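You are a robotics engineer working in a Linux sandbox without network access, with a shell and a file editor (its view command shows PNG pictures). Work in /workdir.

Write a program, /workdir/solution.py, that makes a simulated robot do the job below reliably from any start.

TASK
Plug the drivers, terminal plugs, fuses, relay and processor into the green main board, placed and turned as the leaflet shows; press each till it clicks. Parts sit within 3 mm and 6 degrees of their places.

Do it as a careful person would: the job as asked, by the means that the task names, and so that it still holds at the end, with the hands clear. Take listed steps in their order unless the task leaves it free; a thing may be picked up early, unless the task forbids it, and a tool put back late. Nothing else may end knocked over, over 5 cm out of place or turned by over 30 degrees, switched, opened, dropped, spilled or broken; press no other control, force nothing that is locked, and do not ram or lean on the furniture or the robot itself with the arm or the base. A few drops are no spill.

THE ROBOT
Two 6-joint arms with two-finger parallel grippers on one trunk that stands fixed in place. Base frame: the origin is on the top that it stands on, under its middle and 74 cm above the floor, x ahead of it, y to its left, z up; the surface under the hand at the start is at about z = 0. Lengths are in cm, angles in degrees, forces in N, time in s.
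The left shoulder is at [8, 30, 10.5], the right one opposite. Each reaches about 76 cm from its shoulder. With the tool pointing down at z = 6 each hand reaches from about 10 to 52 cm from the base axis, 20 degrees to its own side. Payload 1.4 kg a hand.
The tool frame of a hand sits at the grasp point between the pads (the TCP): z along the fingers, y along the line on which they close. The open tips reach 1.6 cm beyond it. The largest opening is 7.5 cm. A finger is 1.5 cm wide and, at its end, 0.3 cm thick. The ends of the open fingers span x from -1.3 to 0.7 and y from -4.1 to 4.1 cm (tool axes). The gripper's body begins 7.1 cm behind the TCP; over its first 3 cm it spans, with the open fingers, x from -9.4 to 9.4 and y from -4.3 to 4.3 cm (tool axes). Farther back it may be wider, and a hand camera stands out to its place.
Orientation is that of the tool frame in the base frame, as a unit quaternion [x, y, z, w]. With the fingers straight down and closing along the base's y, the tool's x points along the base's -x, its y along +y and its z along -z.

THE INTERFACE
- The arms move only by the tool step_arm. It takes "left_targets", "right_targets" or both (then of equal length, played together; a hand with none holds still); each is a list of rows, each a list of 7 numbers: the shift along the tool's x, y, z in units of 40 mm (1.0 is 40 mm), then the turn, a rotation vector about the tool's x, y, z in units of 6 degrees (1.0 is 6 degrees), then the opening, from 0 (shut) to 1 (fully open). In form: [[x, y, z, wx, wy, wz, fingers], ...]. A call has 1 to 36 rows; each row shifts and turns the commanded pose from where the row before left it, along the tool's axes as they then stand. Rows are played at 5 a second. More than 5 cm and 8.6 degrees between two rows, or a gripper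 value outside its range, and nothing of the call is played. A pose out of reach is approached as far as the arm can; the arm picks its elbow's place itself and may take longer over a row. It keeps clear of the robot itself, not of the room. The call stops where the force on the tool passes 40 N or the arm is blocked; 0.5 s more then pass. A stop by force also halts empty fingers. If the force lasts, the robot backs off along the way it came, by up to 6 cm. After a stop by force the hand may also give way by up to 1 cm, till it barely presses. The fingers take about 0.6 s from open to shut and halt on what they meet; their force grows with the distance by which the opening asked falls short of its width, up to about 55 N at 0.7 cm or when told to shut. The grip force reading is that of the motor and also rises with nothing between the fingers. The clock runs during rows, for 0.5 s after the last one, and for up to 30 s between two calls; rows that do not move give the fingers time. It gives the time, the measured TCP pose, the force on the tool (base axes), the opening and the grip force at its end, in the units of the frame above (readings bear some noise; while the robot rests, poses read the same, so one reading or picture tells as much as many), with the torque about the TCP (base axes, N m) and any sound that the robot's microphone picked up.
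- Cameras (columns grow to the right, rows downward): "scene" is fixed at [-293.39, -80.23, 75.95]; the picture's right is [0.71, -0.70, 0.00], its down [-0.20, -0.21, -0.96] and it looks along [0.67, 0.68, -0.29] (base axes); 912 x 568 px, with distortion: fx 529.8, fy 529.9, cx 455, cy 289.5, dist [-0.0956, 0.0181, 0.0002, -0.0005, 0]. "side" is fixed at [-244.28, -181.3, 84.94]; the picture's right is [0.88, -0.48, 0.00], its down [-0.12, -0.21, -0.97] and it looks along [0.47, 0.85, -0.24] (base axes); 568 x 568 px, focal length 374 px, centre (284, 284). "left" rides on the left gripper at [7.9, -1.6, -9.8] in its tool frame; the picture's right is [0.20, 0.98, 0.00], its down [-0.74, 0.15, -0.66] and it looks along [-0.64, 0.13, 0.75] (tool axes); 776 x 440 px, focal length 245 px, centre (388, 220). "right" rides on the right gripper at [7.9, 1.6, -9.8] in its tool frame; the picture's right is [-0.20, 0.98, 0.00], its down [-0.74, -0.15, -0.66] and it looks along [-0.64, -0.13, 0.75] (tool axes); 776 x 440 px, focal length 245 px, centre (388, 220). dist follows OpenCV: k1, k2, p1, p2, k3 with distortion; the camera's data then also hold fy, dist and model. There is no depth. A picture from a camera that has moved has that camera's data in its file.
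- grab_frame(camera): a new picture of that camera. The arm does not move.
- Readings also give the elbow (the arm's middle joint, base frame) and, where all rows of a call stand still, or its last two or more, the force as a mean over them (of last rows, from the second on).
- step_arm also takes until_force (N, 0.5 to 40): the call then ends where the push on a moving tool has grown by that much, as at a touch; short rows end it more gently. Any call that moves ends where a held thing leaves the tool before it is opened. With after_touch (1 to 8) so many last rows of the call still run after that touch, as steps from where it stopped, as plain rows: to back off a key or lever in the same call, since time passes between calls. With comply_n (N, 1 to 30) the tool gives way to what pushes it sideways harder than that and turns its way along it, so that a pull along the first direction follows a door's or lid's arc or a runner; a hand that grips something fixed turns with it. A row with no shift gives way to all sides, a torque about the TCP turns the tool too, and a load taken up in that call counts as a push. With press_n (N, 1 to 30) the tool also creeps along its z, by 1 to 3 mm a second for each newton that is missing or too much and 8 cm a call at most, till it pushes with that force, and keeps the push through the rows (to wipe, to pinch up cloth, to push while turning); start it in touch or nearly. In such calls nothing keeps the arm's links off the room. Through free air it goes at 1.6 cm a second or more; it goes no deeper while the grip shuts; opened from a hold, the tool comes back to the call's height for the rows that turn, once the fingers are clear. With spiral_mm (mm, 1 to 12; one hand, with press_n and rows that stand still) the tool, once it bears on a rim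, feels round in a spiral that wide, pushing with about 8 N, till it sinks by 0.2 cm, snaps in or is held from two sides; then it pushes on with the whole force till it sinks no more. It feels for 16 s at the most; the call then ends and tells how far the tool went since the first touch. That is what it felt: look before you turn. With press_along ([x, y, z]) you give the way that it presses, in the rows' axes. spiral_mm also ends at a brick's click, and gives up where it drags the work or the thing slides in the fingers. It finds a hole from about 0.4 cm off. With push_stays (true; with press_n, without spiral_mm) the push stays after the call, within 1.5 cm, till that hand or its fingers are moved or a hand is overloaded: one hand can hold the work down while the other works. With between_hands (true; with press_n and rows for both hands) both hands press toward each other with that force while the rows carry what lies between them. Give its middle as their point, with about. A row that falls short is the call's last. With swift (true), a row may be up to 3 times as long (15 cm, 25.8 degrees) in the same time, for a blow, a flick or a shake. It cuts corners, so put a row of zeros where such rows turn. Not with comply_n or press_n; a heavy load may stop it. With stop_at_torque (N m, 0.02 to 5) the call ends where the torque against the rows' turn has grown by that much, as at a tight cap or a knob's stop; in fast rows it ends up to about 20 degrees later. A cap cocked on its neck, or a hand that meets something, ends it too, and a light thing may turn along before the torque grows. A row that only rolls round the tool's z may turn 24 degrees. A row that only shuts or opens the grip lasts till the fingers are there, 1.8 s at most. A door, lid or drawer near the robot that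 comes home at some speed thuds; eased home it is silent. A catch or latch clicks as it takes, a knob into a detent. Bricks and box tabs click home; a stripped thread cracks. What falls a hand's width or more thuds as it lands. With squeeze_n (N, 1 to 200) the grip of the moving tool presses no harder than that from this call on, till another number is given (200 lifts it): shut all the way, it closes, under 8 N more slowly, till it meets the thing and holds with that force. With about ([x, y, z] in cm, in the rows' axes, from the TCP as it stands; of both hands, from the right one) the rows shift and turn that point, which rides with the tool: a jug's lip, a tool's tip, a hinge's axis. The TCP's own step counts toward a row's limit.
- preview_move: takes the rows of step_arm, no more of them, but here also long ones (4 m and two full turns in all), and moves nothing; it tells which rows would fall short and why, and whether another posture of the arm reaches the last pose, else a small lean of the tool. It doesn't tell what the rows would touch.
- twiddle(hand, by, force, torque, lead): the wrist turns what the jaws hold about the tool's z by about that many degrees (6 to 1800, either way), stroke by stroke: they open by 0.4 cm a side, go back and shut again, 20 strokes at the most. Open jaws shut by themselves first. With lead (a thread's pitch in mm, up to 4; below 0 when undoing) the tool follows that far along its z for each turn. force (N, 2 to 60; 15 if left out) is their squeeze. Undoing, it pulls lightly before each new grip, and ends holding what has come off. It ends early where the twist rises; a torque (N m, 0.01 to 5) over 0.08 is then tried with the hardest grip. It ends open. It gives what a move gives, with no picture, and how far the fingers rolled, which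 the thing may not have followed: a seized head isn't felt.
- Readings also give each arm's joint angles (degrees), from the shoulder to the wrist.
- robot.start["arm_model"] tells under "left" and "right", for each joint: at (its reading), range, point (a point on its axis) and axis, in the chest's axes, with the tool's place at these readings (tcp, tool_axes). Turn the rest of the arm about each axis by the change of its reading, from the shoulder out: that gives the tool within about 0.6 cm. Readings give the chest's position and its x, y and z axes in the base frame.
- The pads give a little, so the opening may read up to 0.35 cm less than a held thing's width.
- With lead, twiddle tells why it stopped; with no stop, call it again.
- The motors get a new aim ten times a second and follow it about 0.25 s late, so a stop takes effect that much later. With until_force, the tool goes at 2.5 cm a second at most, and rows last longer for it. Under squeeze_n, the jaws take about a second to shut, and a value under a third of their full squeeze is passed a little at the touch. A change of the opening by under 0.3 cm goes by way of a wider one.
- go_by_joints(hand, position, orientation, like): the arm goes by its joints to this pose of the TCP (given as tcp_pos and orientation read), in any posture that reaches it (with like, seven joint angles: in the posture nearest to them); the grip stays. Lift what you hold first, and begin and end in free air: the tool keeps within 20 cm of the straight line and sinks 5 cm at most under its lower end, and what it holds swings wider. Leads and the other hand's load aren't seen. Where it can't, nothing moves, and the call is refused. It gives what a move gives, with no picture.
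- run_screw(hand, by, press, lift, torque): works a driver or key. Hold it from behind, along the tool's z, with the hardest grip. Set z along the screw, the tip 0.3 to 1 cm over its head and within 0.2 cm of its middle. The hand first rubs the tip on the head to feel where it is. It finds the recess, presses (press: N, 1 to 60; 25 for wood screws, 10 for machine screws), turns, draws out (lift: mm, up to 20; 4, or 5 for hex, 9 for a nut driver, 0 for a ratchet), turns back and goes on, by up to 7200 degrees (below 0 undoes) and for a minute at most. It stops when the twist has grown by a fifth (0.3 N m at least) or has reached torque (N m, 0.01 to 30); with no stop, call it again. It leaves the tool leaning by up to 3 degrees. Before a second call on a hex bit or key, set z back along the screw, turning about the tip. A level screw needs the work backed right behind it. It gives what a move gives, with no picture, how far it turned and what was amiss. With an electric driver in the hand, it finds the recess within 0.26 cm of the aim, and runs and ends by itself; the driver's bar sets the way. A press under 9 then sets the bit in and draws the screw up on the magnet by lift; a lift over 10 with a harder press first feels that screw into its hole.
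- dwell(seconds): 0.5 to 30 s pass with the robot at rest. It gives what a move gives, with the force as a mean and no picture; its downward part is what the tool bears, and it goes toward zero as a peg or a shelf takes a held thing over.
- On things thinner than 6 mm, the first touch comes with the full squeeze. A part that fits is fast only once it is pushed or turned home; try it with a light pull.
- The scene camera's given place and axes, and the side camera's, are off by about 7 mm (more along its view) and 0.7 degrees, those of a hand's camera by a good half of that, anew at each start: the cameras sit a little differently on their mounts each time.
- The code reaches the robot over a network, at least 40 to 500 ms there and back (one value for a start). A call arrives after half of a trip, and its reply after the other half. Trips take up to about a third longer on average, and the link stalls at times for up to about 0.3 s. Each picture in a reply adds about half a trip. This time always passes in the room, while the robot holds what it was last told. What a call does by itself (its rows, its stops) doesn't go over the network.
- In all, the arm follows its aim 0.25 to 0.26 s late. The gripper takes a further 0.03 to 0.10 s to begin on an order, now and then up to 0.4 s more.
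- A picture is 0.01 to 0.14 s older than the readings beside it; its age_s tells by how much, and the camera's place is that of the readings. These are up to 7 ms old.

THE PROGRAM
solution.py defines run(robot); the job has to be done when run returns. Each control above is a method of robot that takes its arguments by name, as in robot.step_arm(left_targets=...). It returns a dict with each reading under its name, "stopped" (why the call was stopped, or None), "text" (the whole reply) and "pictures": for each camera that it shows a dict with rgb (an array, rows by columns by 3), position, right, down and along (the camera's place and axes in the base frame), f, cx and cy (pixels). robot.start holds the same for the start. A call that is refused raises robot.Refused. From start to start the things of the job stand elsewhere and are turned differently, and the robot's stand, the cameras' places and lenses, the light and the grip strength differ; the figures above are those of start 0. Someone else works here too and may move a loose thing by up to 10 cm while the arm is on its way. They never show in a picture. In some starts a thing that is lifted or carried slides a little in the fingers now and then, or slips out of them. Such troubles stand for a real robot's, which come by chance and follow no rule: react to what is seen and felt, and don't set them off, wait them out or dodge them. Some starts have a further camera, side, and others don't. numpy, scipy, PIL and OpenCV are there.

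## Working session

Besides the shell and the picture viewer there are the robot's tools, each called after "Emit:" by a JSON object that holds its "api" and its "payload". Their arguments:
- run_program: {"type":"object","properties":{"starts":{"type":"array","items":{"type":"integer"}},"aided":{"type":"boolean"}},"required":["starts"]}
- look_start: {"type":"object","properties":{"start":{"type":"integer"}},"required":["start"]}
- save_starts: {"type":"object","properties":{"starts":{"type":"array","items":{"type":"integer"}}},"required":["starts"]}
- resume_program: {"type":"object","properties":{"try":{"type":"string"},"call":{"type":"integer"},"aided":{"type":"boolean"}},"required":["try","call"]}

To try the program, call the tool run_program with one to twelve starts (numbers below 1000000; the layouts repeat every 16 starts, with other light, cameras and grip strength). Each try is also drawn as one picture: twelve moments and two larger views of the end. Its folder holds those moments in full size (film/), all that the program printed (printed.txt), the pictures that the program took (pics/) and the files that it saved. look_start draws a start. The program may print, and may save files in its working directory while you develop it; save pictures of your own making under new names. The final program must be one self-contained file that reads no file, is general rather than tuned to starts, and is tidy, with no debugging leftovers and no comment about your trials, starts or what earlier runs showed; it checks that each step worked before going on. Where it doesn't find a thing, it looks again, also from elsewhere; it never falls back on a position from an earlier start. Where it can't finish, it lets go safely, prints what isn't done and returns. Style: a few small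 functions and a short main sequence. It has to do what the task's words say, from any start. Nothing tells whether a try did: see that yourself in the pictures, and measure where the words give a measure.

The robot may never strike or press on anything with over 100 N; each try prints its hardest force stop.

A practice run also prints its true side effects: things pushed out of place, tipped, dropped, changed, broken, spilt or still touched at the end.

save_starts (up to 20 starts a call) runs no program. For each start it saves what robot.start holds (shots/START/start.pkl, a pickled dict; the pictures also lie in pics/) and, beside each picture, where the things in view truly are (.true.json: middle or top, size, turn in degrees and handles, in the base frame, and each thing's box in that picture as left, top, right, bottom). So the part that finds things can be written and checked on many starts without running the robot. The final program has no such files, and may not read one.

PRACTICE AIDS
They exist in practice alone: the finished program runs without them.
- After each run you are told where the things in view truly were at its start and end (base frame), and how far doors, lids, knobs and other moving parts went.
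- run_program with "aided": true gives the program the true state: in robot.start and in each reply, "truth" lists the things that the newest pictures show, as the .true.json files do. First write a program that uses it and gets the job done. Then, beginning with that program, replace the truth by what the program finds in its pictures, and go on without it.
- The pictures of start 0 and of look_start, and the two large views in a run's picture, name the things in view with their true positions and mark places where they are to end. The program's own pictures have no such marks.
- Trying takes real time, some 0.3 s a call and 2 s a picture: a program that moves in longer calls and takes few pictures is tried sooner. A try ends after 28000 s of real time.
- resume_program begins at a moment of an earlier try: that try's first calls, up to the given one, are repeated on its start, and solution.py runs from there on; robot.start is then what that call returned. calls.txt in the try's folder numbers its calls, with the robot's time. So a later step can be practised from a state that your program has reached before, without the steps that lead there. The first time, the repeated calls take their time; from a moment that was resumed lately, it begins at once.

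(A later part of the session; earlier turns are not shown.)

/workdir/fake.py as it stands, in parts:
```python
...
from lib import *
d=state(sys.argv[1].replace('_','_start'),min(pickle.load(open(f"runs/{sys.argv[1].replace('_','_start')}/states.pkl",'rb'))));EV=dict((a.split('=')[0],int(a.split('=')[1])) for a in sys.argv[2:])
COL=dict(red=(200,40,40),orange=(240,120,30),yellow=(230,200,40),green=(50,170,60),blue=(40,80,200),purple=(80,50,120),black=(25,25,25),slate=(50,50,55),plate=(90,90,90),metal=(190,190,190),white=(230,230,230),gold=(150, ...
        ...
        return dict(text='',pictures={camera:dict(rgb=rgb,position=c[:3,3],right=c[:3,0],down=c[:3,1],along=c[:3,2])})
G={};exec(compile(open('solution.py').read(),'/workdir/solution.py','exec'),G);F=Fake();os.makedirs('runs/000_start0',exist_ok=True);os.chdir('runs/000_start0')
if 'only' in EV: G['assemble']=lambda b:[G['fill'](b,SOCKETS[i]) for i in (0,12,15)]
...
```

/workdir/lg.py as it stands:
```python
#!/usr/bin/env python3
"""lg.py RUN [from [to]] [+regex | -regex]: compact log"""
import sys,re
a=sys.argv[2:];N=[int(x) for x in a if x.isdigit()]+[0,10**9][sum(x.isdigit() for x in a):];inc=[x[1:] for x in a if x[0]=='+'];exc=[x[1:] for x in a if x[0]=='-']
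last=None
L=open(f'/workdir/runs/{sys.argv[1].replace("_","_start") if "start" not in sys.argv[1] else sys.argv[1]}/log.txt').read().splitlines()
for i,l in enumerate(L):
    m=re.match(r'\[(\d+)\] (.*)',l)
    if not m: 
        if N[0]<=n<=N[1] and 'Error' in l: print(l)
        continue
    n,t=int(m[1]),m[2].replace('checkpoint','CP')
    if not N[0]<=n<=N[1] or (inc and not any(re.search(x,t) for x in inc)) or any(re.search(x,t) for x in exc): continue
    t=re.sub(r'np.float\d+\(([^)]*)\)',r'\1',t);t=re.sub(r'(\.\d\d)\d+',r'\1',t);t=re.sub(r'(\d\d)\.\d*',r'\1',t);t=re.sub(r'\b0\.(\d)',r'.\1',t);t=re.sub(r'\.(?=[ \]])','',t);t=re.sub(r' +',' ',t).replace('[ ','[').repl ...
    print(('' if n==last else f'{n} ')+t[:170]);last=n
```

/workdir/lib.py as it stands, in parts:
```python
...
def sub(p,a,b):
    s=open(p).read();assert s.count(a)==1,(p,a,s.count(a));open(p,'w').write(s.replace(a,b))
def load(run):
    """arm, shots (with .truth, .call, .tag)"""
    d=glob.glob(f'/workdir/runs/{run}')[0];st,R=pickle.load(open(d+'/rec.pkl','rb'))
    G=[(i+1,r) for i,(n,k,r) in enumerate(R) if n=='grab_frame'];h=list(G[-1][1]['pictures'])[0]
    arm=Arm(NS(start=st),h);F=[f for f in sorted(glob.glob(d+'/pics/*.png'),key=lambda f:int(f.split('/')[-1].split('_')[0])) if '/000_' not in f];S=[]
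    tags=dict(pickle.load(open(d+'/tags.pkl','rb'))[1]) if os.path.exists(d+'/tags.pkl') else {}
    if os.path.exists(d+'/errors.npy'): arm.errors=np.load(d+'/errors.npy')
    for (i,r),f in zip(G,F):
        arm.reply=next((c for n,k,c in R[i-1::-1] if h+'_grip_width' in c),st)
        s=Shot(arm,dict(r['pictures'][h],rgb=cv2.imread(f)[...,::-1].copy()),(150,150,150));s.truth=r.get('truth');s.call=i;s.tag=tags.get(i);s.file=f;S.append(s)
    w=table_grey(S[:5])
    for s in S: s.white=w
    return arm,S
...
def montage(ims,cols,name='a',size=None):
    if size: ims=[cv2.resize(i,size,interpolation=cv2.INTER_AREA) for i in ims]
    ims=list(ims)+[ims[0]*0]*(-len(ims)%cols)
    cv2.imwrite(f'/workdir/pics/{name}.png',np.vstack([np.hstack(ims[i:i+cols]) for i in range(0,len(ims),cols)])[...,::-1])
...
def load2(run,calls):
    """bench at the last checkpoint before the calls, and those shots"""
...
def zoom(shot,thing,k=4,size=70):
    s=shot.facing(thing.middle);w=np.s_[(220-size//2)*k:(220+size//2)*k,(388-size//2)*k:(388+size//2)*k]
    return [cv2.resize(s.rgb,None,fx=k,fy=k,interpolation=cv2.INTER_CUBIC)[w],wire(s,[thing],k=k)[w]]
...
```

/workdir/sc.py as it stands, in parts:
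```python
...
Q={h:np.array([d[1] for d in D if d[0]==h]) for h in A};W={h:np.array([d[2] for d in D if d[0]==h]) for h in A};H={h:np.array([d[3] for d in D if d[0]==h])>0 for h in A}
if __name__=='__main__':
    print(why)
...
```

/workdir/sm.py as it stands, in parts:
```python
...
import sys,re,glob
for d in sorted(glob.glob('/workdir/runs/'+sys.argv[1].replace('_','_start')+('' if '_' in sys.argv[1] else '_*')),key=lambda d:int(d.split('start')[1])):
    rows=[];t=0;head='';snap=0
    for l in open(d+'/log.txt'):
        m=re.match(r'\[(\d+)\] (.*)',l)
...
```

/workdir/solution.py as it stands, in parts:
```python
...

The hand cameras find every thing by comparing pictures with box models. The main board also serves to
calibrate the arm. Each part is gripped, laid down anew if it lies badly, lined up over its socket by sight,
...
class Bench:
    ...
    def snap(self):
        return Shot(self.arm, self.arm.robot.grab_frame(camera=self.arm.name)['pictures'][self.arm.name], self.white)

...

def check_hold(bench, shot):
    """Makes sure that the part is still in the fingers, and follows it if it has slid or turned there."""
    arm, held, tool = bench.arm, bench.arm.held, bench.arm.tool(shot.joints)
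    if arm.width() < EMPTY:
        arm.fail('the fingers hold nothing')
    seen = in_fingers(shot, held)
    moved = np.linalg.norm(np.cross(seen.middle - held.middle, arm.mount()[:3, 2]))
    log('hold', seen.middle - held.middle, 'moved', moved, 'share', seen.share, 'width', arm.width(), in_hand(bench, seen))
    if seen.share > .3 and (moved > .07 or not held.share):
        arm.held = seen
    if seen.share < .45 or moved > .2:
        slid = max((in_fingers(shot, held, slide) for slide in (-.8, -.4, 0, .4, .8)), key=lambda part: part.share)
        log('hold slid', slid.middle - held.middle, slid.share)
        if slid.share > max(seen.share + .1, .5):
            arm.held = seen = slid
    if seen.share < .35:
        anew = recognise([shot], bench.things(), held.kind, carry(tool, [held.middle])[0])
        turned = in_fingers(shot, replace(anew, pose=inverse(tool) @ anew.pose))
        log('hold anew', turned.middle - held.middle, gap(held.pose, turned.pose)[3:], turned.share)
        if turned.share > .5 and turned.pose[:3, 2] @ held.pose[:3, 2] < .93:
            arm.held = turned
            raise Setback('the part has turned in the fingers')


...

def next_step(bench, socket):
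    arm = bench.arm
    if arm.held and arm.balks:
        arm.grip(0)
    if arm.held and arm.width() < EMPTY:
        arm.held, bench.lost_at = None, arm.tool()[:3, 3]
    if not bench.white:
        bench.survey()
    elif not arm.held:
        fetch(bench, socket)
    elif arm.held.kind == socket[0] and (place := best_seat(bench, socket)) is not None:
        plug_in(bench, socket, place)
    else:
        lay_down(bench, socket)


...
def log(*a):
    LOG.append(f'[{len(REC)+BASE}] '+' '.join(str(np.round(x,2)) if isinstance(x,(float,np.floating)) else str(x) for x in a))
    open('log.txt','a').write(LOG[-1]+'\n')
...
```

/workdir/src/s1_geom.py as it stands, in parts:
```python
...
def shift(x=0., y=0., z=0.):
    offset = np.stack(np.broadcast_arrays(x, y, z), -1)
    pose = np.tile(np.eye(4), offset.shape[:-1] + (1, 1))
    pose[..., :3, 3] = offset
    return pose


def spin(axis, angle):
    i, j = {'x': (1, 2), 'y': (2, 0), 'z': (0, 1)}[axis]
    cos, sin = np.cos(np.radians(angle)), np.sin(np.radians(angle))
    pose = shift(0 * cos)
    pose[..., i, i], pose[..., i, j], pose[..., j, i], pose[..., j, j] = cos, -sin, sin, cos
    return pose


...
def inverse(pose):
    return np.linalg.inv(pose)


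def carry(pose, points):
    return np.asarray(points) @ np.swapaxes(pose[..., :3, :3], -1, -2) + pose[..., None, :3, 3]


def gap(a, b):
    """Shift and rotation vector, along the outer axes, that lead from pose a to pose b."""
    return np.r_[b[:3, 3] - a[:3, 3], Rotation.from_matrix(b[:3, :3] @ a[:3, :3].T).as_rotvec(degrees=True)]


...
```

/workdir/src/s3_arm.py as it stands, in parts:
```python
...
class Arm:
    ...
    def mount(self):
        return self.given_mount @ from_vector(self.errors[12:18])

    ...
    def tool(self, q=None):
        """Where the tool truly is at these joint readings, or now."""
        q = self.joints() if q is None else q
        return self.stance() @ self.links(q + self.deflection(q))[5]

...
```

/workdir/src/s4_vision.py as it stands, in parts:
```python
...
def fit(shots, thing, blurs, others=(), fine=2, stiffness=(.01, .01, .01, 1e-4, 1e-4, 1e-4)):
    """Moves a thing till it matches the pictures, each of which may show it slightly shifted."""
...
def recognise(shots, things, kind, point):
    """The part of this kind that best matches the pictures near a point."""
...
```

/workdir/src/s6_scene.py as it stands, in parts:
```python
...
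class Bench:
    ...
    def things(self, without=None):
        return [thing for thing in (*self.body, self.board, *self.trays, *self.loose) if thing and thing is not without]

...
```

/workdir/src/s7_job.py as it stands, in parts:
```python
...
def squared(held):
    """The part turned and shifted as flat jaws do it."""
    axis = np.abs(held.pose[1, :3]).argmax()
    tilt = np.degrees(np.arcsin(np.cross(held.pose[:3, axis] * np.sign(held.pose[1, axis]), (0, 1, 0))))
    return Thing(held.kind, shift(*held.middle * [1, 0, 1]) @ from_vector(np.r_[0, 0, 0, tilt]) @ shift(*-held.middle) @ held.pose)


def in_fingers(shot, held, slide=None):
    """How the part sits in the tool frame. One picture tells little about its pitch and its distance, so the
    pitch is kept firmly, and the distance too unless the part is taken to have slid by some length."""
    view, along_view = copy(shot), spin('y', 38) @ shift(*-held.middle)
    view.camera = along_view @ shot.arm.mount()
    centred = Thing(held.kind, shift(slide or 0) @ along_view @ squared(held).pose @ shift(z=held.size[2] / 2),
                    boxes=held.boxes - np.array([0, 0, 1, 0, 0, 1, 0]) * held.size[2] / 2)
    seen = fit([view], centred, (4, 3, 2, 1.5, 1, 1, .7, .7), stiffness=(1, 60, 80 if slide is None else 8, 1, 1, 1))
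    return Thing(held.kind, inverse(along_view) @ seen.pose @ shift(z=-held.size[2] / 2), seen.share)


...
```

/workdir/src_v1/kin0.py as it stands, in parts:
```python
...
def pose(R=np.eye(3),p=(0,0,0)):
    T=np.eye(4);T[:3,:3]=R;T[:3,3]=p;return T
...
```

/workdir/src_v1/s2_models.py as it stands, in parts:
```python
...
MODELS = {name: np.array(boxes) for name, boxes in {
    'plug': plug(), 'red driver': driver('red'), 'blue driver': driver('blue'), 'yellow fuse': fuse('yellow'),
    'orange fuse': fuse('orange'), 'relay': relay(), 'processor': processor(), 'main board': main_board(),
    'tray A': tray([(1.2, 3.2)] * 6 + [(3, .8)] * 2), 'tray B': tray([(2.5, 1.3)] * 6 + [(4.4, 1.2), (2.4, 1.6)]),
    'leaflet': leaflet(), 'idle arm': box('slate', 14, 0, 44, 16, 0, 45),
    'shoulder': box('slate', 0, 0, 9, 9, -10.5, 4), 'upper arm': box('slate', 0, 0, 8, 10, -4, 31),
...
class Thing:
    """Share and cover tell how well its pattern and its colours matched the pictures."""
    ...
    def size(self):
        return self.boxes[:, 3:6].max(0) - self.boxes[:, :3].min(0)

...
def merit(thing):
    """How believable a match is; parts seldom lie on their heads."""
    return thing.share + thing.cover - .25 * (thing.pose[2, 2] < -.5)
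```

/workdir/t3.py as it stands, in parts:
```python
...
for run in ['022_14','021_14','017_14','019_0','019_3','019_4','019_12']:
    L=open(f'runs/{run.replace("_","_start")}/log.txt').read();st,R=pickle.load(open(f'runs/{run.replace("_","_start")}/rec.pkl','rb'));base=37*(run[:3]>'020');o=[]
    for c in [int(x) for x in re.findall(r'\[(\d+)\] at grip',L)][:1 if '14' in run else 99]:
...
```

```bash
cd /workdir && export OMP_NUM_THREADS=1 && for s in 0 1 6 7 10 11 12 14; do ./lg.py 027_$s +^hold | grep -B1 "hold slid" | grep -v '^--' | paste - - | sed "s/^/$s: /; s/moved//; s/width [0-9.]*//" | cut -c1-120; done | awk '{print}' | head -70
```

```text
0: 105 hold [-.03 0 -.04]  .05 share .43  tilt 0/1 dyaw 0	hold slid [.01 -.01 -.1] .45
0: 171 hold [-.14 0 -.11]  .18 share .22  tilt 0/0 dyaw -0	hold slid [-.24 .01 -.07] .3
0: 475 hold [-.1 -.22 -0]  .23 share .65  tilt 34/36 dyaw -1	hold slid [-.28 -.16 .33] .73
0: 480 hold [-.02 .09 -.02]  .1 share .29  tilt 1/3 dyaw -1	hold slid [0 .09 -.05] .27
0: 488 hold [.07 .06 .08]  .12 share .22  tilt 1/16 dyaw 0	hold slid [-.57 .17 -.4] .42
0: 491 hold [-.01 .12 -0]  .11 share .2  tilt 0/16 dyaw 1	hold slid [-.53 .16 -.41] .39
0: 501 hold [-.07 -.07 -.02]  .1 share .2  tilt 1/16 dyaw 1	hold slid [-.39 -.16 -.04] .32
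0: 661 hold [-.19 .03 -.15]  .24 share .31  tilt 0/36 dyaw 0	hold slid [-.19 .03 -.15] .31
0: 680 hold [.01 .02 .04]  .04 share .41  tilt 0/4 dyaw 0	hold slid [-.05 .03 .12] .42
0: 682 hold [-.1 .02 -.06]  .12 share .21  tilt 1/6 dyaw 1	hold slid [-.49 .07 .2] .41
0: 736 hold [-.01 -.02 -.03]  .03 share .36  tilt 0/1 dyaw -0	hold slid [.04 -.03 -.1] .37
0: 806 hold [.13 -.02 .11]  .17 share .38  tilt 90/90 dyaw -0	hold slid [-.39 -.1 -.49] .74
0: 825 hold [.11 -.02 .09]  .14 share .38  tilt 90/90 dyaw -0	hold slid [-.42 -.05 -.48] .73
0: 844 hold [.12 -.02 .1]  .16 share .36  tilt 90/90 dyaw 0	hold slid [-.41 -.05 -.48] .73
0: 864 hold [.12 -.05 .11]  .17 share .39  tilt 90/90 dyaw -1	hold slid [-.37 -.11 -.52] .73
0: 883 hold [.04 -.02 .04]  .06 share .38  tilt 90/90 dyaw 0	hold slid [-.5 -.04 -.53] .73
0: 902 hold [.18 -.03 .15]  .24 share .38  tilt 90/90 dyaw -0	hold slid [-.34 -.1 -.43] .73
0: 923 hold [.03 -.01 .03]  .04 share .37  tilt 90/90 dyaw 1	hold slid [-.49 -.04 -.57] .74
0: 942 hold [.12 -.02 .11]  .17 share .43  tilt 90/90 dyaw 1	hold slid [-.36 -.08 -.54] .74
0: 961 hold [-.05 .08 -.05]  .11 share .42  tilt 0/7 dyaw -1	hold slid [-.72 .09 -.56] .87
0: 984 hold [-.04 .02 -.01]  .04 share .22  tilt 90/91 dyaw 1	hold slid [-.11 .03 .08] .22
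1: 110 hold [-.04 -.05 -.02]  .06 share .31  tilt 0/1 dyaw -0	hold slid [.38 0 .19] .35
1: 237 hold [0 .02 .06]  .05 share .33  tilt 1/4 dyaw 0	hold slid [-.13 .04 .26] .39
1: 258 hold [.01 -.02 .05]  .04 share .35  tilt 0/5 dyaw -0	hold slid [-.84 -.01 -.7] .43
1: 260 hold [.02 -.01 .04]  .04 share .13  tilt 1/5 dyaw -0	hold slid [-.9 -.01 -.59] .28
1: 284 hold [-.18 .02 -.14]  .23 share .63  tilt 1/5 dyaw 0	hold slid [-.17 .02 -.17] .61
1: 381 hold [.06 -.07 .07]  .12 share .41  tilt 7/2 dyaw 2	hold slid [-.23 -.06 .31] .47
1: 383 hold [-.02 .04 -.04]  .06 share .44  tilt 1/7 dyaw 2	hold slid [.08 .04 -.17] .45
1: 386 hold [.02 .05 -.01]  .05 share .25  tilt 0/7 dyaw 1	hold slid [.13 .02 -.06] .35
1: 412 hold [.03 .06 .02]  .07 share .39  tilt 5/4 dyaw 1	hold slid [.38 0 -.2] .72
1: 458 hold [.01 .05 -.02]  .05 share .34  tilt 0/1 dyaw 0	hold slid [.58 .04 .48] .49
1: 460 hold [0 .04 -.06]  .06 share .31  tilt 0/1 dyaw -0	hold slid [-.63 .04 -.51] .48
1: 482 hold [.03 0 -.02]  .01 share .43  tilt 90/91 dyaw -0	hold slid [.13 -.01 -.19] .48
1: 502 hold [0 -.04 -.04]  .05 share .42  tilt 0/1 dyaw 0	hold slid [.74 -.02 .27] .45
1: 525 hold [0 .03 -.01]  .04 share .44  tilt 1/1 dyaw 0	hold slid [.02 .03 -.05] .44
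1: 528 hold [-.01 .03 -.01]  .04 share .44  tilt 0/1 dyaw 0	hold slid [0 .03 -.03] .44
1: 566 hold [.01 .02 -.02]  .02 share .35  yaw -151 sh .35 cv .00	hold slid [.04 .02 -.08] .34
6: 308 hold [.25 -.08 .14]  .29 share .75  tilt 40/36 dyaw 0	hold slid [.29 -.07 .09] .75
6: 310 hold [.04 .03 -.03]  .03 share .35  tilt 0/4 dyaw 0	hold slid [.18 .11 -.42] .57
6: 313 hold [-.05 -.02 -0]  .04 share .37  tilt 1/5 dyaw 1	hold slid [-.13 -.05 .12] .42
6: 443 hold [.01 .08 .03]  .09 share .41  tilt 0/4 dyaw 0	hold slid [-.21 .03 .08] .69
6: 487 hold [.2 -.09 .16]  .27 share .4  tilt 89/90 dyaw -0	hold slid [-.29 .09 -.47] .7
6: 506 hold [.12 -.07 .09]  .16 share .39  tilt 90/90 dyaw 0	hold slid [-.3 .09 -.71] .58
6: 527 hold [.14 -.09 .12]  .2 share .35  tilt 89/90 dyaw -0	hold slid [-.35 .08 -.49] .68
6: 546 hold [.09 -.04 .12]  .15 share .27  tilt 91/90 dyaw 1	hold slid [-.36 .08 -.65] .64
6: 565 hold [-.01 -.03 -.01]  .04 share .32  tilt 90/90 dyaw 0	hold slid [.53 .04 .33] .43
6: 567 hold [.03 -.01 .05]  .05 share .06  tilt 90/90 dyaw 0	hold slid [-.51 .02 -.78] .19
6: 584 hold [.16 -.08 .12]  .22 share .38  tilt 89/90 dyaw -0	hold slid [-.33 .06 -.5] .61
6: 603 hold [.22 -.08 .17]  .29 share .37  tilt 90/90 dyaw 0	hold slid [-.27 .08 -.44] .7
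6: 622 hold [.11 -.1 .09]  .17 share .4  tilt 90/90 dyaw -1	hold slid [-.3 .08 -.73] .57
6: 682 hold [.01 -.04 .01]  .04 share .41  tilt 89/90 dyaw -0	hold slid [-.44 .11 -.71] .52
6: 700 hold [.15 -.09 .12]  .21 share .36  tilt 90/90 dyaw -1	hold slid [-.35 .07 -.5] .6
6: 821 hold [-.03 -.06 .03]  .05 share .38  tilt 107/115 dyaw -6	hold slid [-.23 -.09 .23] .48
6: 823 hold [-.16 -.05 .03]  .11 share .31  tilt 91/99 dyaw -13	hold slid [-.49 -.15 .54] .66
6: 864 hold [-.11 -.07 -.04]  .12 share .39  yaw -82 sh .39 cv .00	hold slid [-.93 -.15 .21] .44
6: 866 hold [.05 .01 -.13]  .04 share .3  yaw -90 sh .30 cv .00	hold slid [.1 .02 -.2] .31
6: 868 hold [.06 .01 -.12]  .04 share .37  yaw -90 sh .37 cv .00	hold slid [.11 .02 -.2] .37
6: 941 hold [.02 -.02 -.02]  .02 share .43  tilt 90/90 dyaw -0	hold slid [-.5 .06 -.61] .76
7: 76 hold [-.04 -.02 -.03]  .06 share .31  tilt 0/0 dyaw 0	hold slid [-.04 -.02 -.05] .33
7: 153 hold [-.02 -.01 -.02]  .03 share .23  tilt 0/2 dyaw 0	hold slid [-.01 -.01 -.09] .32
7: 267 hold [.04 0 .01]  .04 share .08  tilt 16/19 dyaw 4	hold slid [-.43 -.01 .33] .66
7: 271 hold [.12 .11 .06]  .17 share .29  tilt 1/9 dyaw 2	hold slid [.24 .11 -.11] .33
7: 315 hold [.02 -.01 .04]  .04 share .27  tilt 0/4 dyaw -1	hold slid [-.16 -.02 .06] .53
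7: 318 hold [.14 -.07 .08]  .17 share .28  tilt 1/3 dyaw -1	hold slid [-.41 -.01 .29] .53
7: 399 hold [-.01 0 -.03]  .03 share .27  tilt 0/1 dyaw -0	hold slid [-.32 .01 -.07] .4
7: 452 hold [.13 .01 .09]  .15 share .22  tilt 90/90 dyaw -1	hold slid [-.48 -.01 -.38] .39
7: 454 hold [-.01 -.02 .01]  .02 share .42  tilt 0/22 dyaw -1	hold slid [.07 -.04 -.19] .44
7: 537 hold [.07 0 .1]  .12 share .38  tilt 89/91 dyaw -2	hold slid [-.27 0 -.22] .9
7: 558 hold [.08 .01 .05]  .1 share .24  tilt 90/90 dyaw -1	hold slid [-.51 0 -.48] .49
7: 611 hold [-.32 .01 -.09]  .3 share .14  tilt 0/0 dyaw -73	hold slid [.05 -.01 -.12] .46
```

```bash
cd /workdir && export OMP_NUM_THREADS=1 && grep -n "def merit" -A4 src/s4_vision.py; grep -n "fuse" src/s2_models.py; grep -n "^PAINTS" -A9 src/s2_models.py; cat > t20.py <<'E'
from lib import *
ims=[]
def free(shot,held,d,stiff,blurs=(4,3,2,1.5,1,1,.7,.7)):
    view, av = copy(shot), spin('y', 38) @ shift(*-held.middle)
    view.camera = av @ shot.arm.mount()
    c = Thing(held.kind, shift(*d) @ av @ squared(held).pose @ shift(z=held.size[2] / 2),boxes=held.boxes - np.array([0, 0, 1, 0, 0, 1, 0]) * held.size[2] / 2)
    seen = fit([view], c, blurs, stiffness=stiff)
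    return Thing(held.kind, inverse(av) @ seen.pose @ shift(z=-held.size[2] / 2), seen.share,seen.cover)
for run,c in (('027_6',487),('027_0',825)):
    b,(s,)=load2(run,[c]);a=b.arm;h=a.held
    for d,st,bl in (((0,0,0),(1,60,80,1,1,1),(1,.7)),((.7,0,0),(1,60,8,1,1,1),(4,3,2,1.5,1,1,.7,.7)),((.7,0,0),(.1,.1,.1,1,1,1),(2,1.5,1,1,1,1,.7,.7,.7,.7)),((.7,0,-.5),(.1,.1,.1,1e-3,1e-3,1e-3),(2,1.5,1,1,1,1,.7,.7,.7,.7))):
        f=free(s,h,d,st,bl);print('  ',d,f.middle,round(f.share,2),round(f.cover,2),gap(h.pose,f.pose)[3:])
        z=zoom(s,replace(f,pose=a.tool(s.joints)@f.pose),3,100)[1];ims.append(z)
montage([i[::-1,::-1] for i in ims],4)
E
python3 t20.py
```

```text
46:def fuse(paint):
66:           ('yellow fuse', -10.8, -4.8), ('orange fuse', -5.4, -4.8), ('relay', .8, -4.8), ('processor', 8.8, -4.8)]
72:    sizes = dict(plug=(2.38, 1.18), driver=(1.12, 3.12), fuse=(2.9, .7), relay=(2.3, 1.5), processor=(4.32, 1.1))
73:    patches = dict(driver=(2.94, 4.24), fuse=(3.84, 1.85))
95:    'plug': plug(), 'red driver': driver('red'), 'blue driver': driver('blue'), 'yellow fuse': fuse('yellow'),
96:    'orange fuse': fuse('orange'), 'relay': relay(), 'processor': processor(), 'main board': main_board(),
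6:PAINTS = dict(red=(-12, 10, .42, 1, .2, 2), orange=(16, 32, .45, 1, .45, 3), yellow=(41, 64, .4, 1, .5, 3),
7-              green=(100, 138, .35, 1, .15, 2), blue=(212, 236, .42, 1, .2, 2), purple=(248, 280, .2, .7, .15, 1),
8-              black=(-180, 540, 0, .4, 0, .42), slate=(-180, 540, 0, .4, 0, .55), plate=(-180, 540, 0, .2, .1, .8),
9-              metal=(-180, 540, 0, .2, .4, 2), white=(-180, 540, 0, .2, .45, 2), gold=(25, 55, .35, .9, .1, 1.2),
10-              wood=(25, 55, .3, .8, .15, .9), pcb=(120, 160, .25, .8, .15, .75), teal=(180, 212, .18, .55, .35, 1.3),
11-              table=(-180, 540, 0, .1, .5, 1.3), paper=(-180, 540, 0, .2, 1.15, 3))
12-PAINT = {name: number for number, name in enumerate(PAINTS)}
13-
14-
15-def box(paint, x, y, width, depth, bottom, top):
   (0, 0, 0) [-0.14  0.05  1.41] 0.65 0.08 [ 0.04  0.06 -0.06]
   (0.7, 0, 0) [ 0.37 -0.08  2.  ] 0.38 1.14 [ 0.05 -0.16 -0.15]
   (0.7, 0, 0) [ 0.31 -0.1   2.1 ] 0.41 1.15 [ 0.06 -0.14 -0.1 ]
   (0.7, 0, -0.5) [ 0.5  -0.09  1.65] 0.9 1.07 [ -0.88 -16.05  -0.37]
   (0, 0, 0) [-0.28 -0.02  1.46] 0.74 -0.09 [-0.01  0.03  0.02]
   (0.7, 0, 0) [ 0.27 -0.02  2.  ] 0.37 0.82 [-0.02 -0.09  0.02]
   (0.7, 0, 0) [ 0.24 -0.02  2.05] 0.38 0.82 [-0.04 -0.08  0.02]
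   (0.7, 0, -0.5) [ 0.41 -0.04  1.66] 0.89 0.81 [ -1.49 -19.13  -0.6 ]
```

View /workdir/pics/a.png

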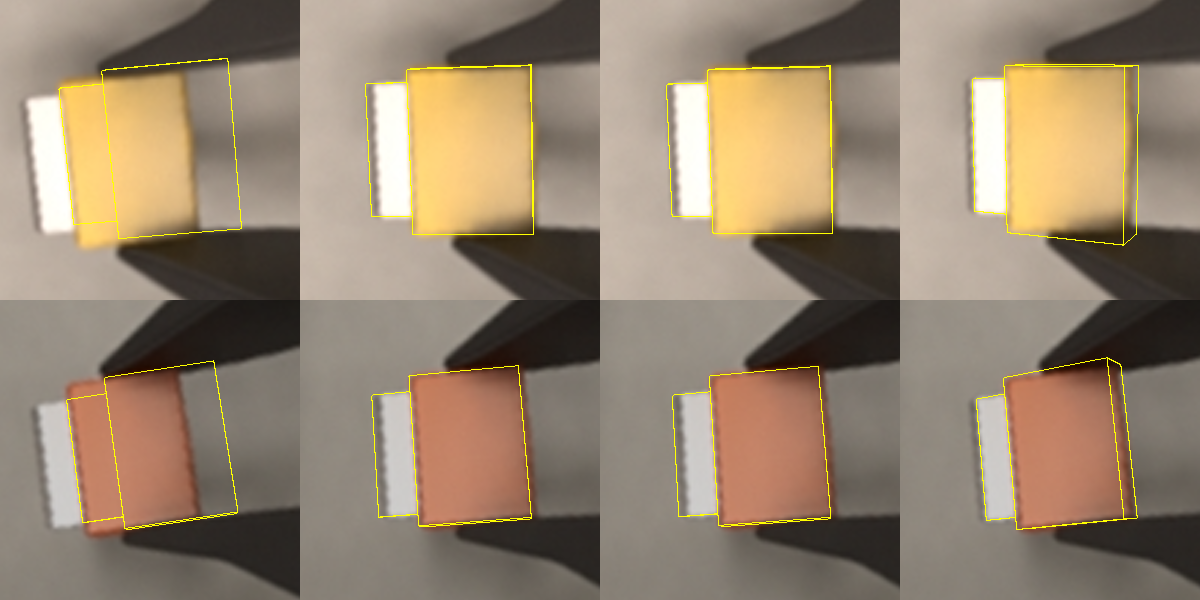

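```bash
cd /workdir && export OMP_NUM_THREADS=1 && grep -n "merit" src/s[12]*.py | head -3; cat > replay.py <<'E'
"""replay.py RUN..: replays the steps of runs with their own code and saves the inputs of check_hold to ds/hold_RUN.pkl"""
import sys,pickle,glob,cv2,re,os,numpy as np
class Replay:
    class Refused(Exception): pass
    def __init__(s,D,at):
        s.start,s.R=pickle.load(open(D+'/rec.pkl','rb'));s.i=at
        G=[i for i,(n,k,r) in enumerate(s.R) if n=='grab_frame'];s.F=dict(zip(G,[f for f in sorted(glob.glob(D+'/pics/*.png'),key=lambda f:int(f.split('/')[-1].split('_')[0])) if '/000_' not in f]))
    def __getattr__(s,name):
        def call(**kw):
            n,k,r=s.R[s.i];assert n==name,(s.i,n,name)
            if n=='grab_frame': r=dict(r,pictures={c:dict(p,rgb=cv2.imread(s.F[s.i])[...,::-1].copy()) for c,p in r['pictures'].items()})
            s.i+=1
            if 'refused' in r: raise s.Refused(r['refused'])
            return r
        return call
if __name__=='__main__':
  for run in sys.argv[1:]:
    D='/workdir/runs/'+run.replace('_','_start');G={};exec(compile(open(D+'/solution.py').read(),'sol','exec'),G);G['log']=lambda *a:None
    S=pickle.load(open(D+'/states.pkl','rb'));K=sorted(S);calls=[int(m) for m in re.findall(r'\[(\d+)\] hold slid',open(D+'/log.txt').read())];out=[];old=G['check_hold']
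    def hook(bench,shot):
        h=bench.arm.held;out.append((run,rp.i,(h.kind,h.pose,h.share)));return old(bench,shot)
    G['check_hold']=hook
    for k in sorted({max(k for k in K if k<c) for c in calls}):
        rp=Replay(D,k);b,_=G['restore'](rp,S[k]);b.troubles={}
        sock=eval(re.findall(rf'\[{k}\] checkpoint \d+ t=\S+ (.*)',open(D+'/log.txt').read())[-1],dict(np=np))
        try: G['next_step'](b,sock)
        except G['Setback']: pass
        except (AssertionError,IndexError) as e: print(run,k,e)
    os.makedirs('/workdir/ds',exist_ok=True);pickle.dump(out,open(f'/workdir/ds/hold_{run}.pkl','wb'));print(run,len(out),len(calls))
E
(timeout 570 python3 replay.py 027_0 027_1 027_11 027_12 > r1.txt 2>&1 &  timeout 570 python3 replay.py 027_6 027_7 027_10 027_14 > r2.txt 2>&1; wait); tail -5 r1.txt r2.txt
```

```text
src/s2_models.py:134:def merit(thing):tail: option used in invalid context -- 5
```

```bash
cd /workdir && sed -n 105,136p src/s2_models.py; cat r1.txt r2.txt | tail -n 20; ls ds
```

```text
class Thing:
    """Share and cover tell how well its pattern and its colours matched the pictures."""
    kind: str
    pose: np.ndarray
    share: float = 0.
    cover: float = 0.
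    slips: np.ndarray = 0.
    boxes: np.ndarray = None

    def __post_init__(self):
        self.boxes = MODELS[self.kind] if self.boxes is None else self.boxes

    @property
    def size(self):
        return self.boxes[:, 3:6].max(0) - self.boxes[:, :3].min(0)

    @property
    def middle(self):
        return carry(self.pose, [(0, 0, self.size[2] / 2)])[0]

    @property
    def corners(self):
        return carry(self.pose, corners(self.boxes))


def body_middle(kind):
    return np.array([0, 0, (TONGUE + MODELS[kind][:, 5].max()) / 2])


def merit(thing):
    """How believable a match is; parts seldom lie on their heads."""
    return thing.share + thing.cover - .25 * (thing.pose[2, 2] < -.5)
027_7 148 (161, 'grab_frame', 'go_by_joints')
027_7 254 (258, 'grab_frame', 'go_by_joints')
027_7 312 (329, 'grab_frame', 'go_by_joints')
027_7 394 (407, 'grab_frame', 'go_by_joints')
027_7 439 (440, 'grab_frame', 'go_by_joints')
027_7 452 (465, 'grab_frame', 'go_by_joints')
027_7 525 (526, 'grab_frame', 'go_by_joints')
027_7 545 (546, 'grab_frame', 'go_by_joints')
027_7 609 (621, 'grab_frame', 'go_by_joints')
027_7 20 13
027_10 439 (453, 'grab_frame', 'go_by_joints')
027_10 454 (455, 'grab_frame', 'go_by_joints')
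027_10 480 (481, 'grab_frame', 'go_by_joints')
027_10 4 5
027_14 233 (234, 'grab_frame', 'go_by_joints')
027_14 408 (409, 'grab_frame', 'go_by_joints')
027_14 436 (448, 'grab_frame', 'go_by_joints')
027_14 630 (631, 'grab_frame', 'go_by_joints')
027_14 647 (648, 'grab_frame', 'go_by_joints')
027_14 5 8
hold_027_0.pkl
hold_027_1.pkl
hold_027_10.pkl
hold_027_11.pkl
hold_027_12.pkl
hold_027_14.pkl
hold_027_6.pkl
hold_027_7.pkl
```

```bash
cd /workdir && export OMP_NUM_THREADS=1 && python3 - <<'E'
from lib import sub
sub('replay.py',"            n,k,r=s.R[s.i];assert","""            if name=='go_by_joints' and s.R[s.i][0]!=name: return next(r for n,k,r in s.R[s.i-1::-1] if n=='step_arm')
            while s.R[s.i][0]=='go_by_joints'!=name: s.i+=1
            n,k,r=s.R[s.i];assert""")
E
(timeout 570 python3 replay.py 027_0 027_1 027_11 027_12 > r1.txt 2>&1 &  timeout 570 python3 replay.py 027_6 027_7 027_10 027_14 > r2.txt 2>&1; wait); cat r1.txt r2.txt
cat > t21.py <<'E'
from lib import *
from collections import defaultdict
def cases():
    for f in sorted(glob.glob('ds/hold_*.pkl')):
        C=pickle.load(open(f,'rb'))
        if not C: continue
        b,S=load2(C[0][0],[c for _,c,_ in C])
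        for (run,c,h),s in zip(C,S): yield run,c,Thing(*h),s,b
if __name__=='__main__':
  ims=[]
  for run,c,h,s,b in cases():
    seen=in_fingers(s,h)
    if seen.share<.33 and not('fuse' in h.kind and run in('027_6','027_0')):
        z=zoom(s,replace(seen,pose=b.arm.tool(s.joints)@seen.pose),2,96)[1][::-1,::-1].copy();cv2.putText(z,f'{run[4:]}:{c} {seen.share:.2f}',(2,12),0,.45,(0,255,255),1);ims.append(z)
  print(len(ims));montage(ims,7)
E
python3 t21.py
```

```text
027_0 982 list index out of range
027_0 28 21
027_1 18 16
027_11 8 5
027_12 22 18
027_6 31 21
027_7 24 13
027_10 6 5
027_14 9 8
38
```

View /workdir/pics/a.png

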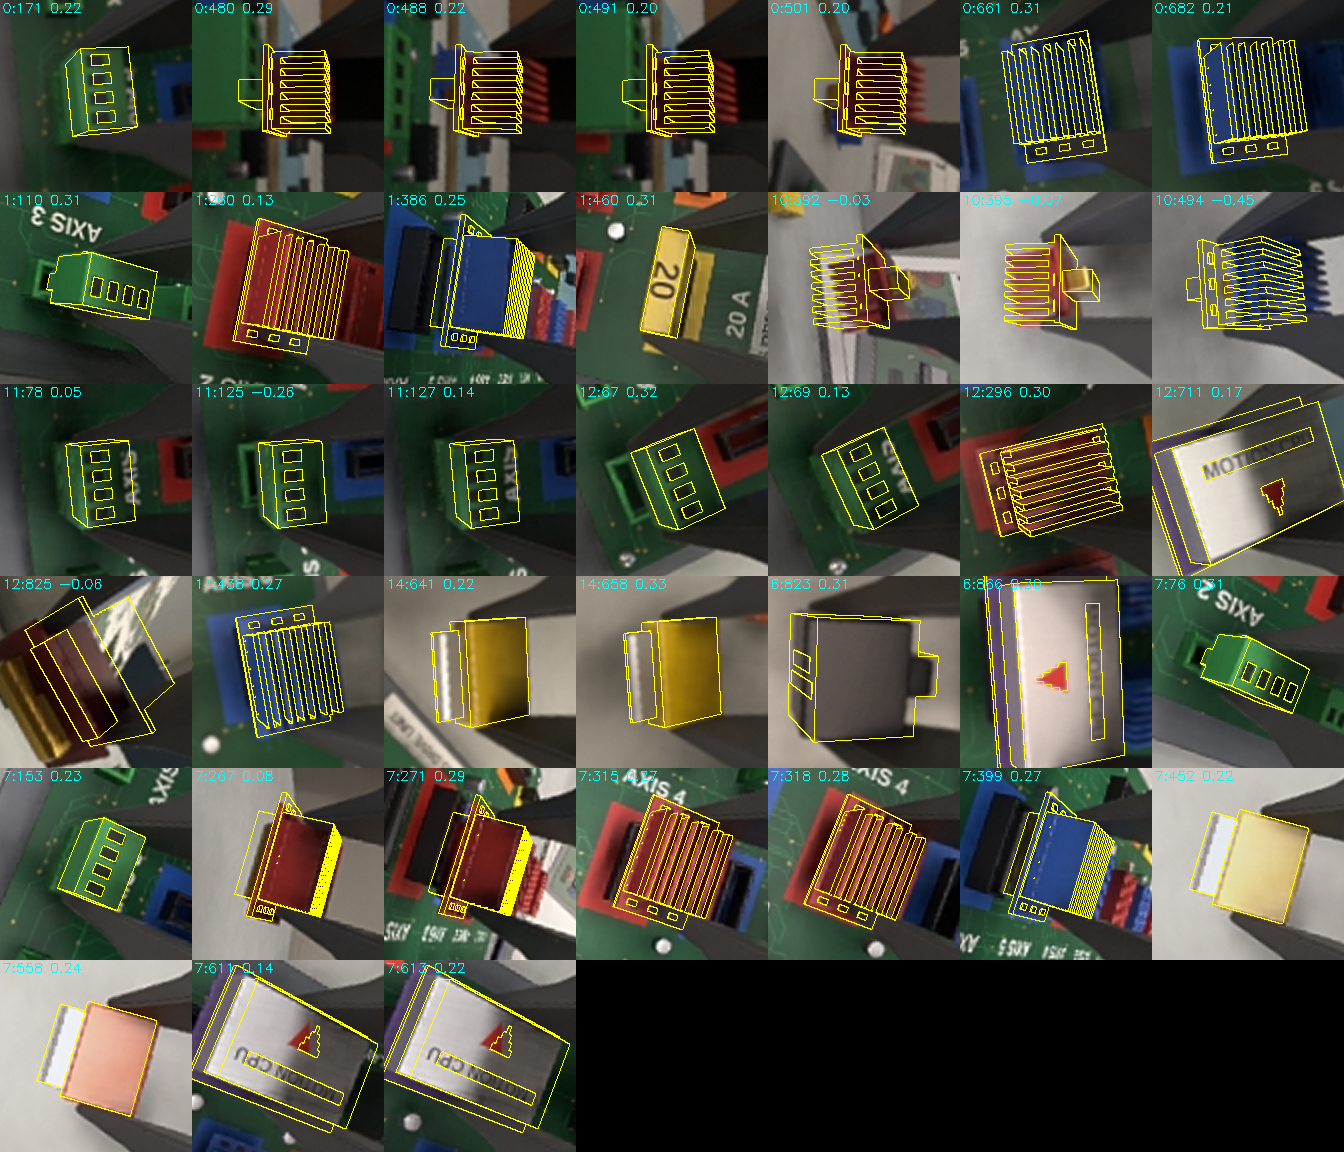

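```bash
cd /workdir && export OMP_NUM_THREADS=1 && sed -n 46,49p src/s2_models.py && python3 - <<'E'
from lib import sub
sub('src/s7_job.py',"shift(z=-held.size[2] / 2), seen.share)","shift(z=-held.size[2] / 2), seen.share, seen.cover)")
E
cat > t22.py <<'E'
from t21 import *
R=[]
for run,c,h,s,b in cases():
    if 'fuse' in h.kind:
        row=[]
        for bot,lo,wid in ((0,.85,1.2),(.06,.85,1.2),(.12,.85,1.2),(.18,.85,1.2),(.06,.8,1.2),(.12,.8,1.2),(.12,.85,1.15)):
            B=MODELS[h.kind].copy();B[1,2]=bot;B[1,5]=B[0,2]=lo;B[1,0],B[1,3]=-wid,wid
            row.append(in_fingers(s,replace(h,boxes=B)).share)
        R.append(row)
R=np.array(R);print(len(R),np.median(R,0),R.mean(0),np.percentile(R,15,axis=0))
E
python3 t22.py
```

```text
def fuse(paint):
    return box(paint, 0, 0, 2.85, .76, .8, 2.88) + box('metal', 0, 0, 2.38, .1, 0, .8)


49 [0.32 0.44 0.62 0.68 0.57 0.72 0.6 ] [0.42 0.47 0.57 0.63 0.54 0.62 0.56] [0.27 0.31 0.33 0.37 0.33 0.34 0.35]
```

```bash
cd /workdir && export OMP_NUM_THREADS=1 && sed -n 20,62p src/s2_models.py; cat > t22.py <<'E'
from t21 import *
R=defaultdict(list)
for run,c,h,s,b in cases():
    row=[]
    for bot in (0,.08,.12,.16,.2):
        B=MODELS[h.kind].copy();B[B[:,2]==0,2]=bot
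        row.append(in_fingers(s,replace(h,boxes=B)).share)
    if np.ptp(row)>.02: R[h.kind.split()[-1]].append(row)
for k,r in R.items(): r=np.array(r);print(k,len(r),np.median(r,0),r.mean(0),np.percentile(r,15,axis=0))
E
python3 t22.py
```

```text
    return sum((box(paint, x + side * (width - wall) / 2, y, wall, depth, bottom, top)
                + box(paint, x, y + side * (depth - wall) / 2, width, wall, bottom, top) for side in (-1, 1)), [])


def corners(boxes):
    return np.where(list(product((0, 1), repeat=3)), boxes[:, None, 3:6], boxes[:, None, :3])


# A part's origin is the end of its tongue. Its first box is the body, by which it is gripped.
def plug():
    boxes = box('green', 0, 0, 2.17, 1.34, .8, 2.58) + box('green', 0, 0, 1.74, .5, 0, .8)
    for x in np.linspace(-.762, .762, 4):
        boxes += box('black', x, .16, .29, .49, 2.58, 2.59) + box('metal', x, -.67, .24, .24, 1.69, 1.93)
    return boxes


def driver(paint):
    boxes = box(paint, 0, 0, 2.17, 2.52, .95, 1.2) + box('gold', 0, 0, .6, 2.6, 0, .8)
    boxes += box(paint, 0, 0, 2.35, 3.6, .8, .95)
    for x in np.linspace(-1.008, 1.008, 7):
        boxes += box(paint, x, 0, .15, 2.52, 1.2, 2.45)
    for x, y in product((-.7, 0, .7), (-1.51, 1.51)):
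        boxes += box('black', x, y, .3, .18, .95, 1)
    return boxes


def fuse(paint):
    return box(paint, 0, 0, 2.85, .76, .8, 2.88) + box('metal', 0, 0, 2.38, .1, 0, .8)


def relay():
    return (box('black', 0, 0, 2.72, 2.72, .8, 3.22) + box('black', 0, 0, 1.78, 1, 0, .8)
            + box('white', 0, .27, 1.62, .37, 3.22, 3.23) + box('white', 0, -.28, 2.14, .37, 3.22, 3.23))


def processor():
    boxes = box('metal', 0, 0, 4.56, 2.8, 1, 2.04) + box('gold', 0, 0, 3.8, .6, 0, .8)
    boxes += box('purple', 0, 0, 5.2, 3.4, .8, 1) + box('white', 0, .63, 3.45, .38, 2.04, 2.05)
    for row in range(4):
        boxes += box('red', 0, -.28 - .21 * row, .7 - .2 * row, .21, 2.04, 2.05)
    return boxes


driver 22 [0.41 0.37 0.42 0.45 0.45] [0.34 0.37 0.38 0.39 0.4 ] [0.1  0.2  0.23 0.23 0.24]
fuse 40 [0.38 0.65 0.78 0.83 0.81] [0.45 0.59 0.65 0.69 0.69] [0.31 0.32 0.35 0.41 0.41]
plug 6 [0.61 0.73 0.79 0.75 0.71] [0.61 0.65 0.65 0.62 0.59] [0.31 0.27 0.22 0.19 0.18]
relay 3 [0.38 0.43 0.45 0.46 0.48] [0.54 0.59 0.59 0.58 0.57] [0.33 0.4  0.42 0.44 0.45]
```

```bash
cd /workdir && export OMP_NUM_THREADS=1 && python3 - <<'E'
from lib import sub
p='src/s2_models.py'
for a in ("1.74, .5, ",".6, 2.6, ","2.38, .1, ","1.78, 1, ","3.8, .6, "): sub(p,a+"0, .8)",a+".14, .8)")
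sub(p,"self.boxes[:, :3].min(0)","self.boxes[:, :3].min(0, initial=0)")
sub(p,"# A part's origin is the end of its tongue.","# A part's origin is the tapered end of its tongue.")
E
cat > t22.py <<'E'
from t21 import *
ims=[]
def pic(s,b,t,txt):
    z=zoom(s,replace(t,pose=b.arm.tool(s.joints)@t.pose),2,84)[1][::-1,::-1].copy();cv2.putText(z,f'{txt} {t.share:.2f} {t.cover:.2f}',(2,12),0,.42,(0,255,255),1);return z
n=0
for run,c,h,s,b in cases():
    seen=first=in_fingers(s,h);moved=np.linalg.norm(np.cross(seen.middle - h.middle, b.arm.mount()[:3, 2]));tool=b.arm.tool(s.joints)
    if seen.share<.45 or moved>.2:
        n+=1;slid=max((in_fingers(s,h,sl) for sl in(-.8,-.4,0,.4,.8)),key=merit)
        if slid.share>.4 and merit(slid)>merit(seen)+.1: ims+=[pic(s,b,seen,f'{run[4:]}:{c}'),pic(s,b,slid,'slid')];print(run,c,slid.middle-seen.middle);seen=slid
    if seen.share<.35:
        anew=recognise([s],b.things(),h.kind,carry(tool,[h.middle])[0]);t=in_fingers(s,replace(anew,pose=inverse(tool)@anew.pose))
        if t.share>.45 and t.pose[:3,2]@h.pose[:3,2]<.97: ims+=[pic(s,b,seen,f'{run[4:]}:{c}'),pic(s,b,t,f'turn {np.degrees(np.arccos(t.pose[:3,2]@h.pose[:3,2])):.0f}')]
print(n,len(ims)//2);montage(ims,8)
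E
timeout 560 python3 t22.py
```

```text
027_0 488 [-0.57  0.12 -0.5 ]
027_0 961 [-0.67  0.01 -0.51]
027_1 412 [ 0.35 -0.06 -0.22]
027_10 494 [-0.85  0.06 -0.24]
027_12 69 [ 0.2  -0.    0.18]
027_12 296 [0.46 0.15 0.31]
027_12 483 [0.51 0.16 0.31]
027_12 835 [ 0.63 -0.15  0.23]
027_14 51 [ 0.19  0.02 -0.06]
027_14 492 [1.04 0.   0.67]
027_14 503 [ 0.83 -0.13  0.46]
027_6 310 [ 0.13  0.08 -0.4 ]
027_6 313 [0.54 0.05 0.29]
027_6 443 [-0.23 -0.05  0.05]
027_6 823 [-0.18 -0.06  0.28]
027_7 315 [-0.18 -0.    0.02]
027_7 318 [-0.55  0.06  0.2 ]
027_7 537 [0.09 0.01 0.09]
027_7 611 [ 0.37 -0.02 -0.03]
027_7 613 [ 0.36 -0.02 -0.03]
89 27
```

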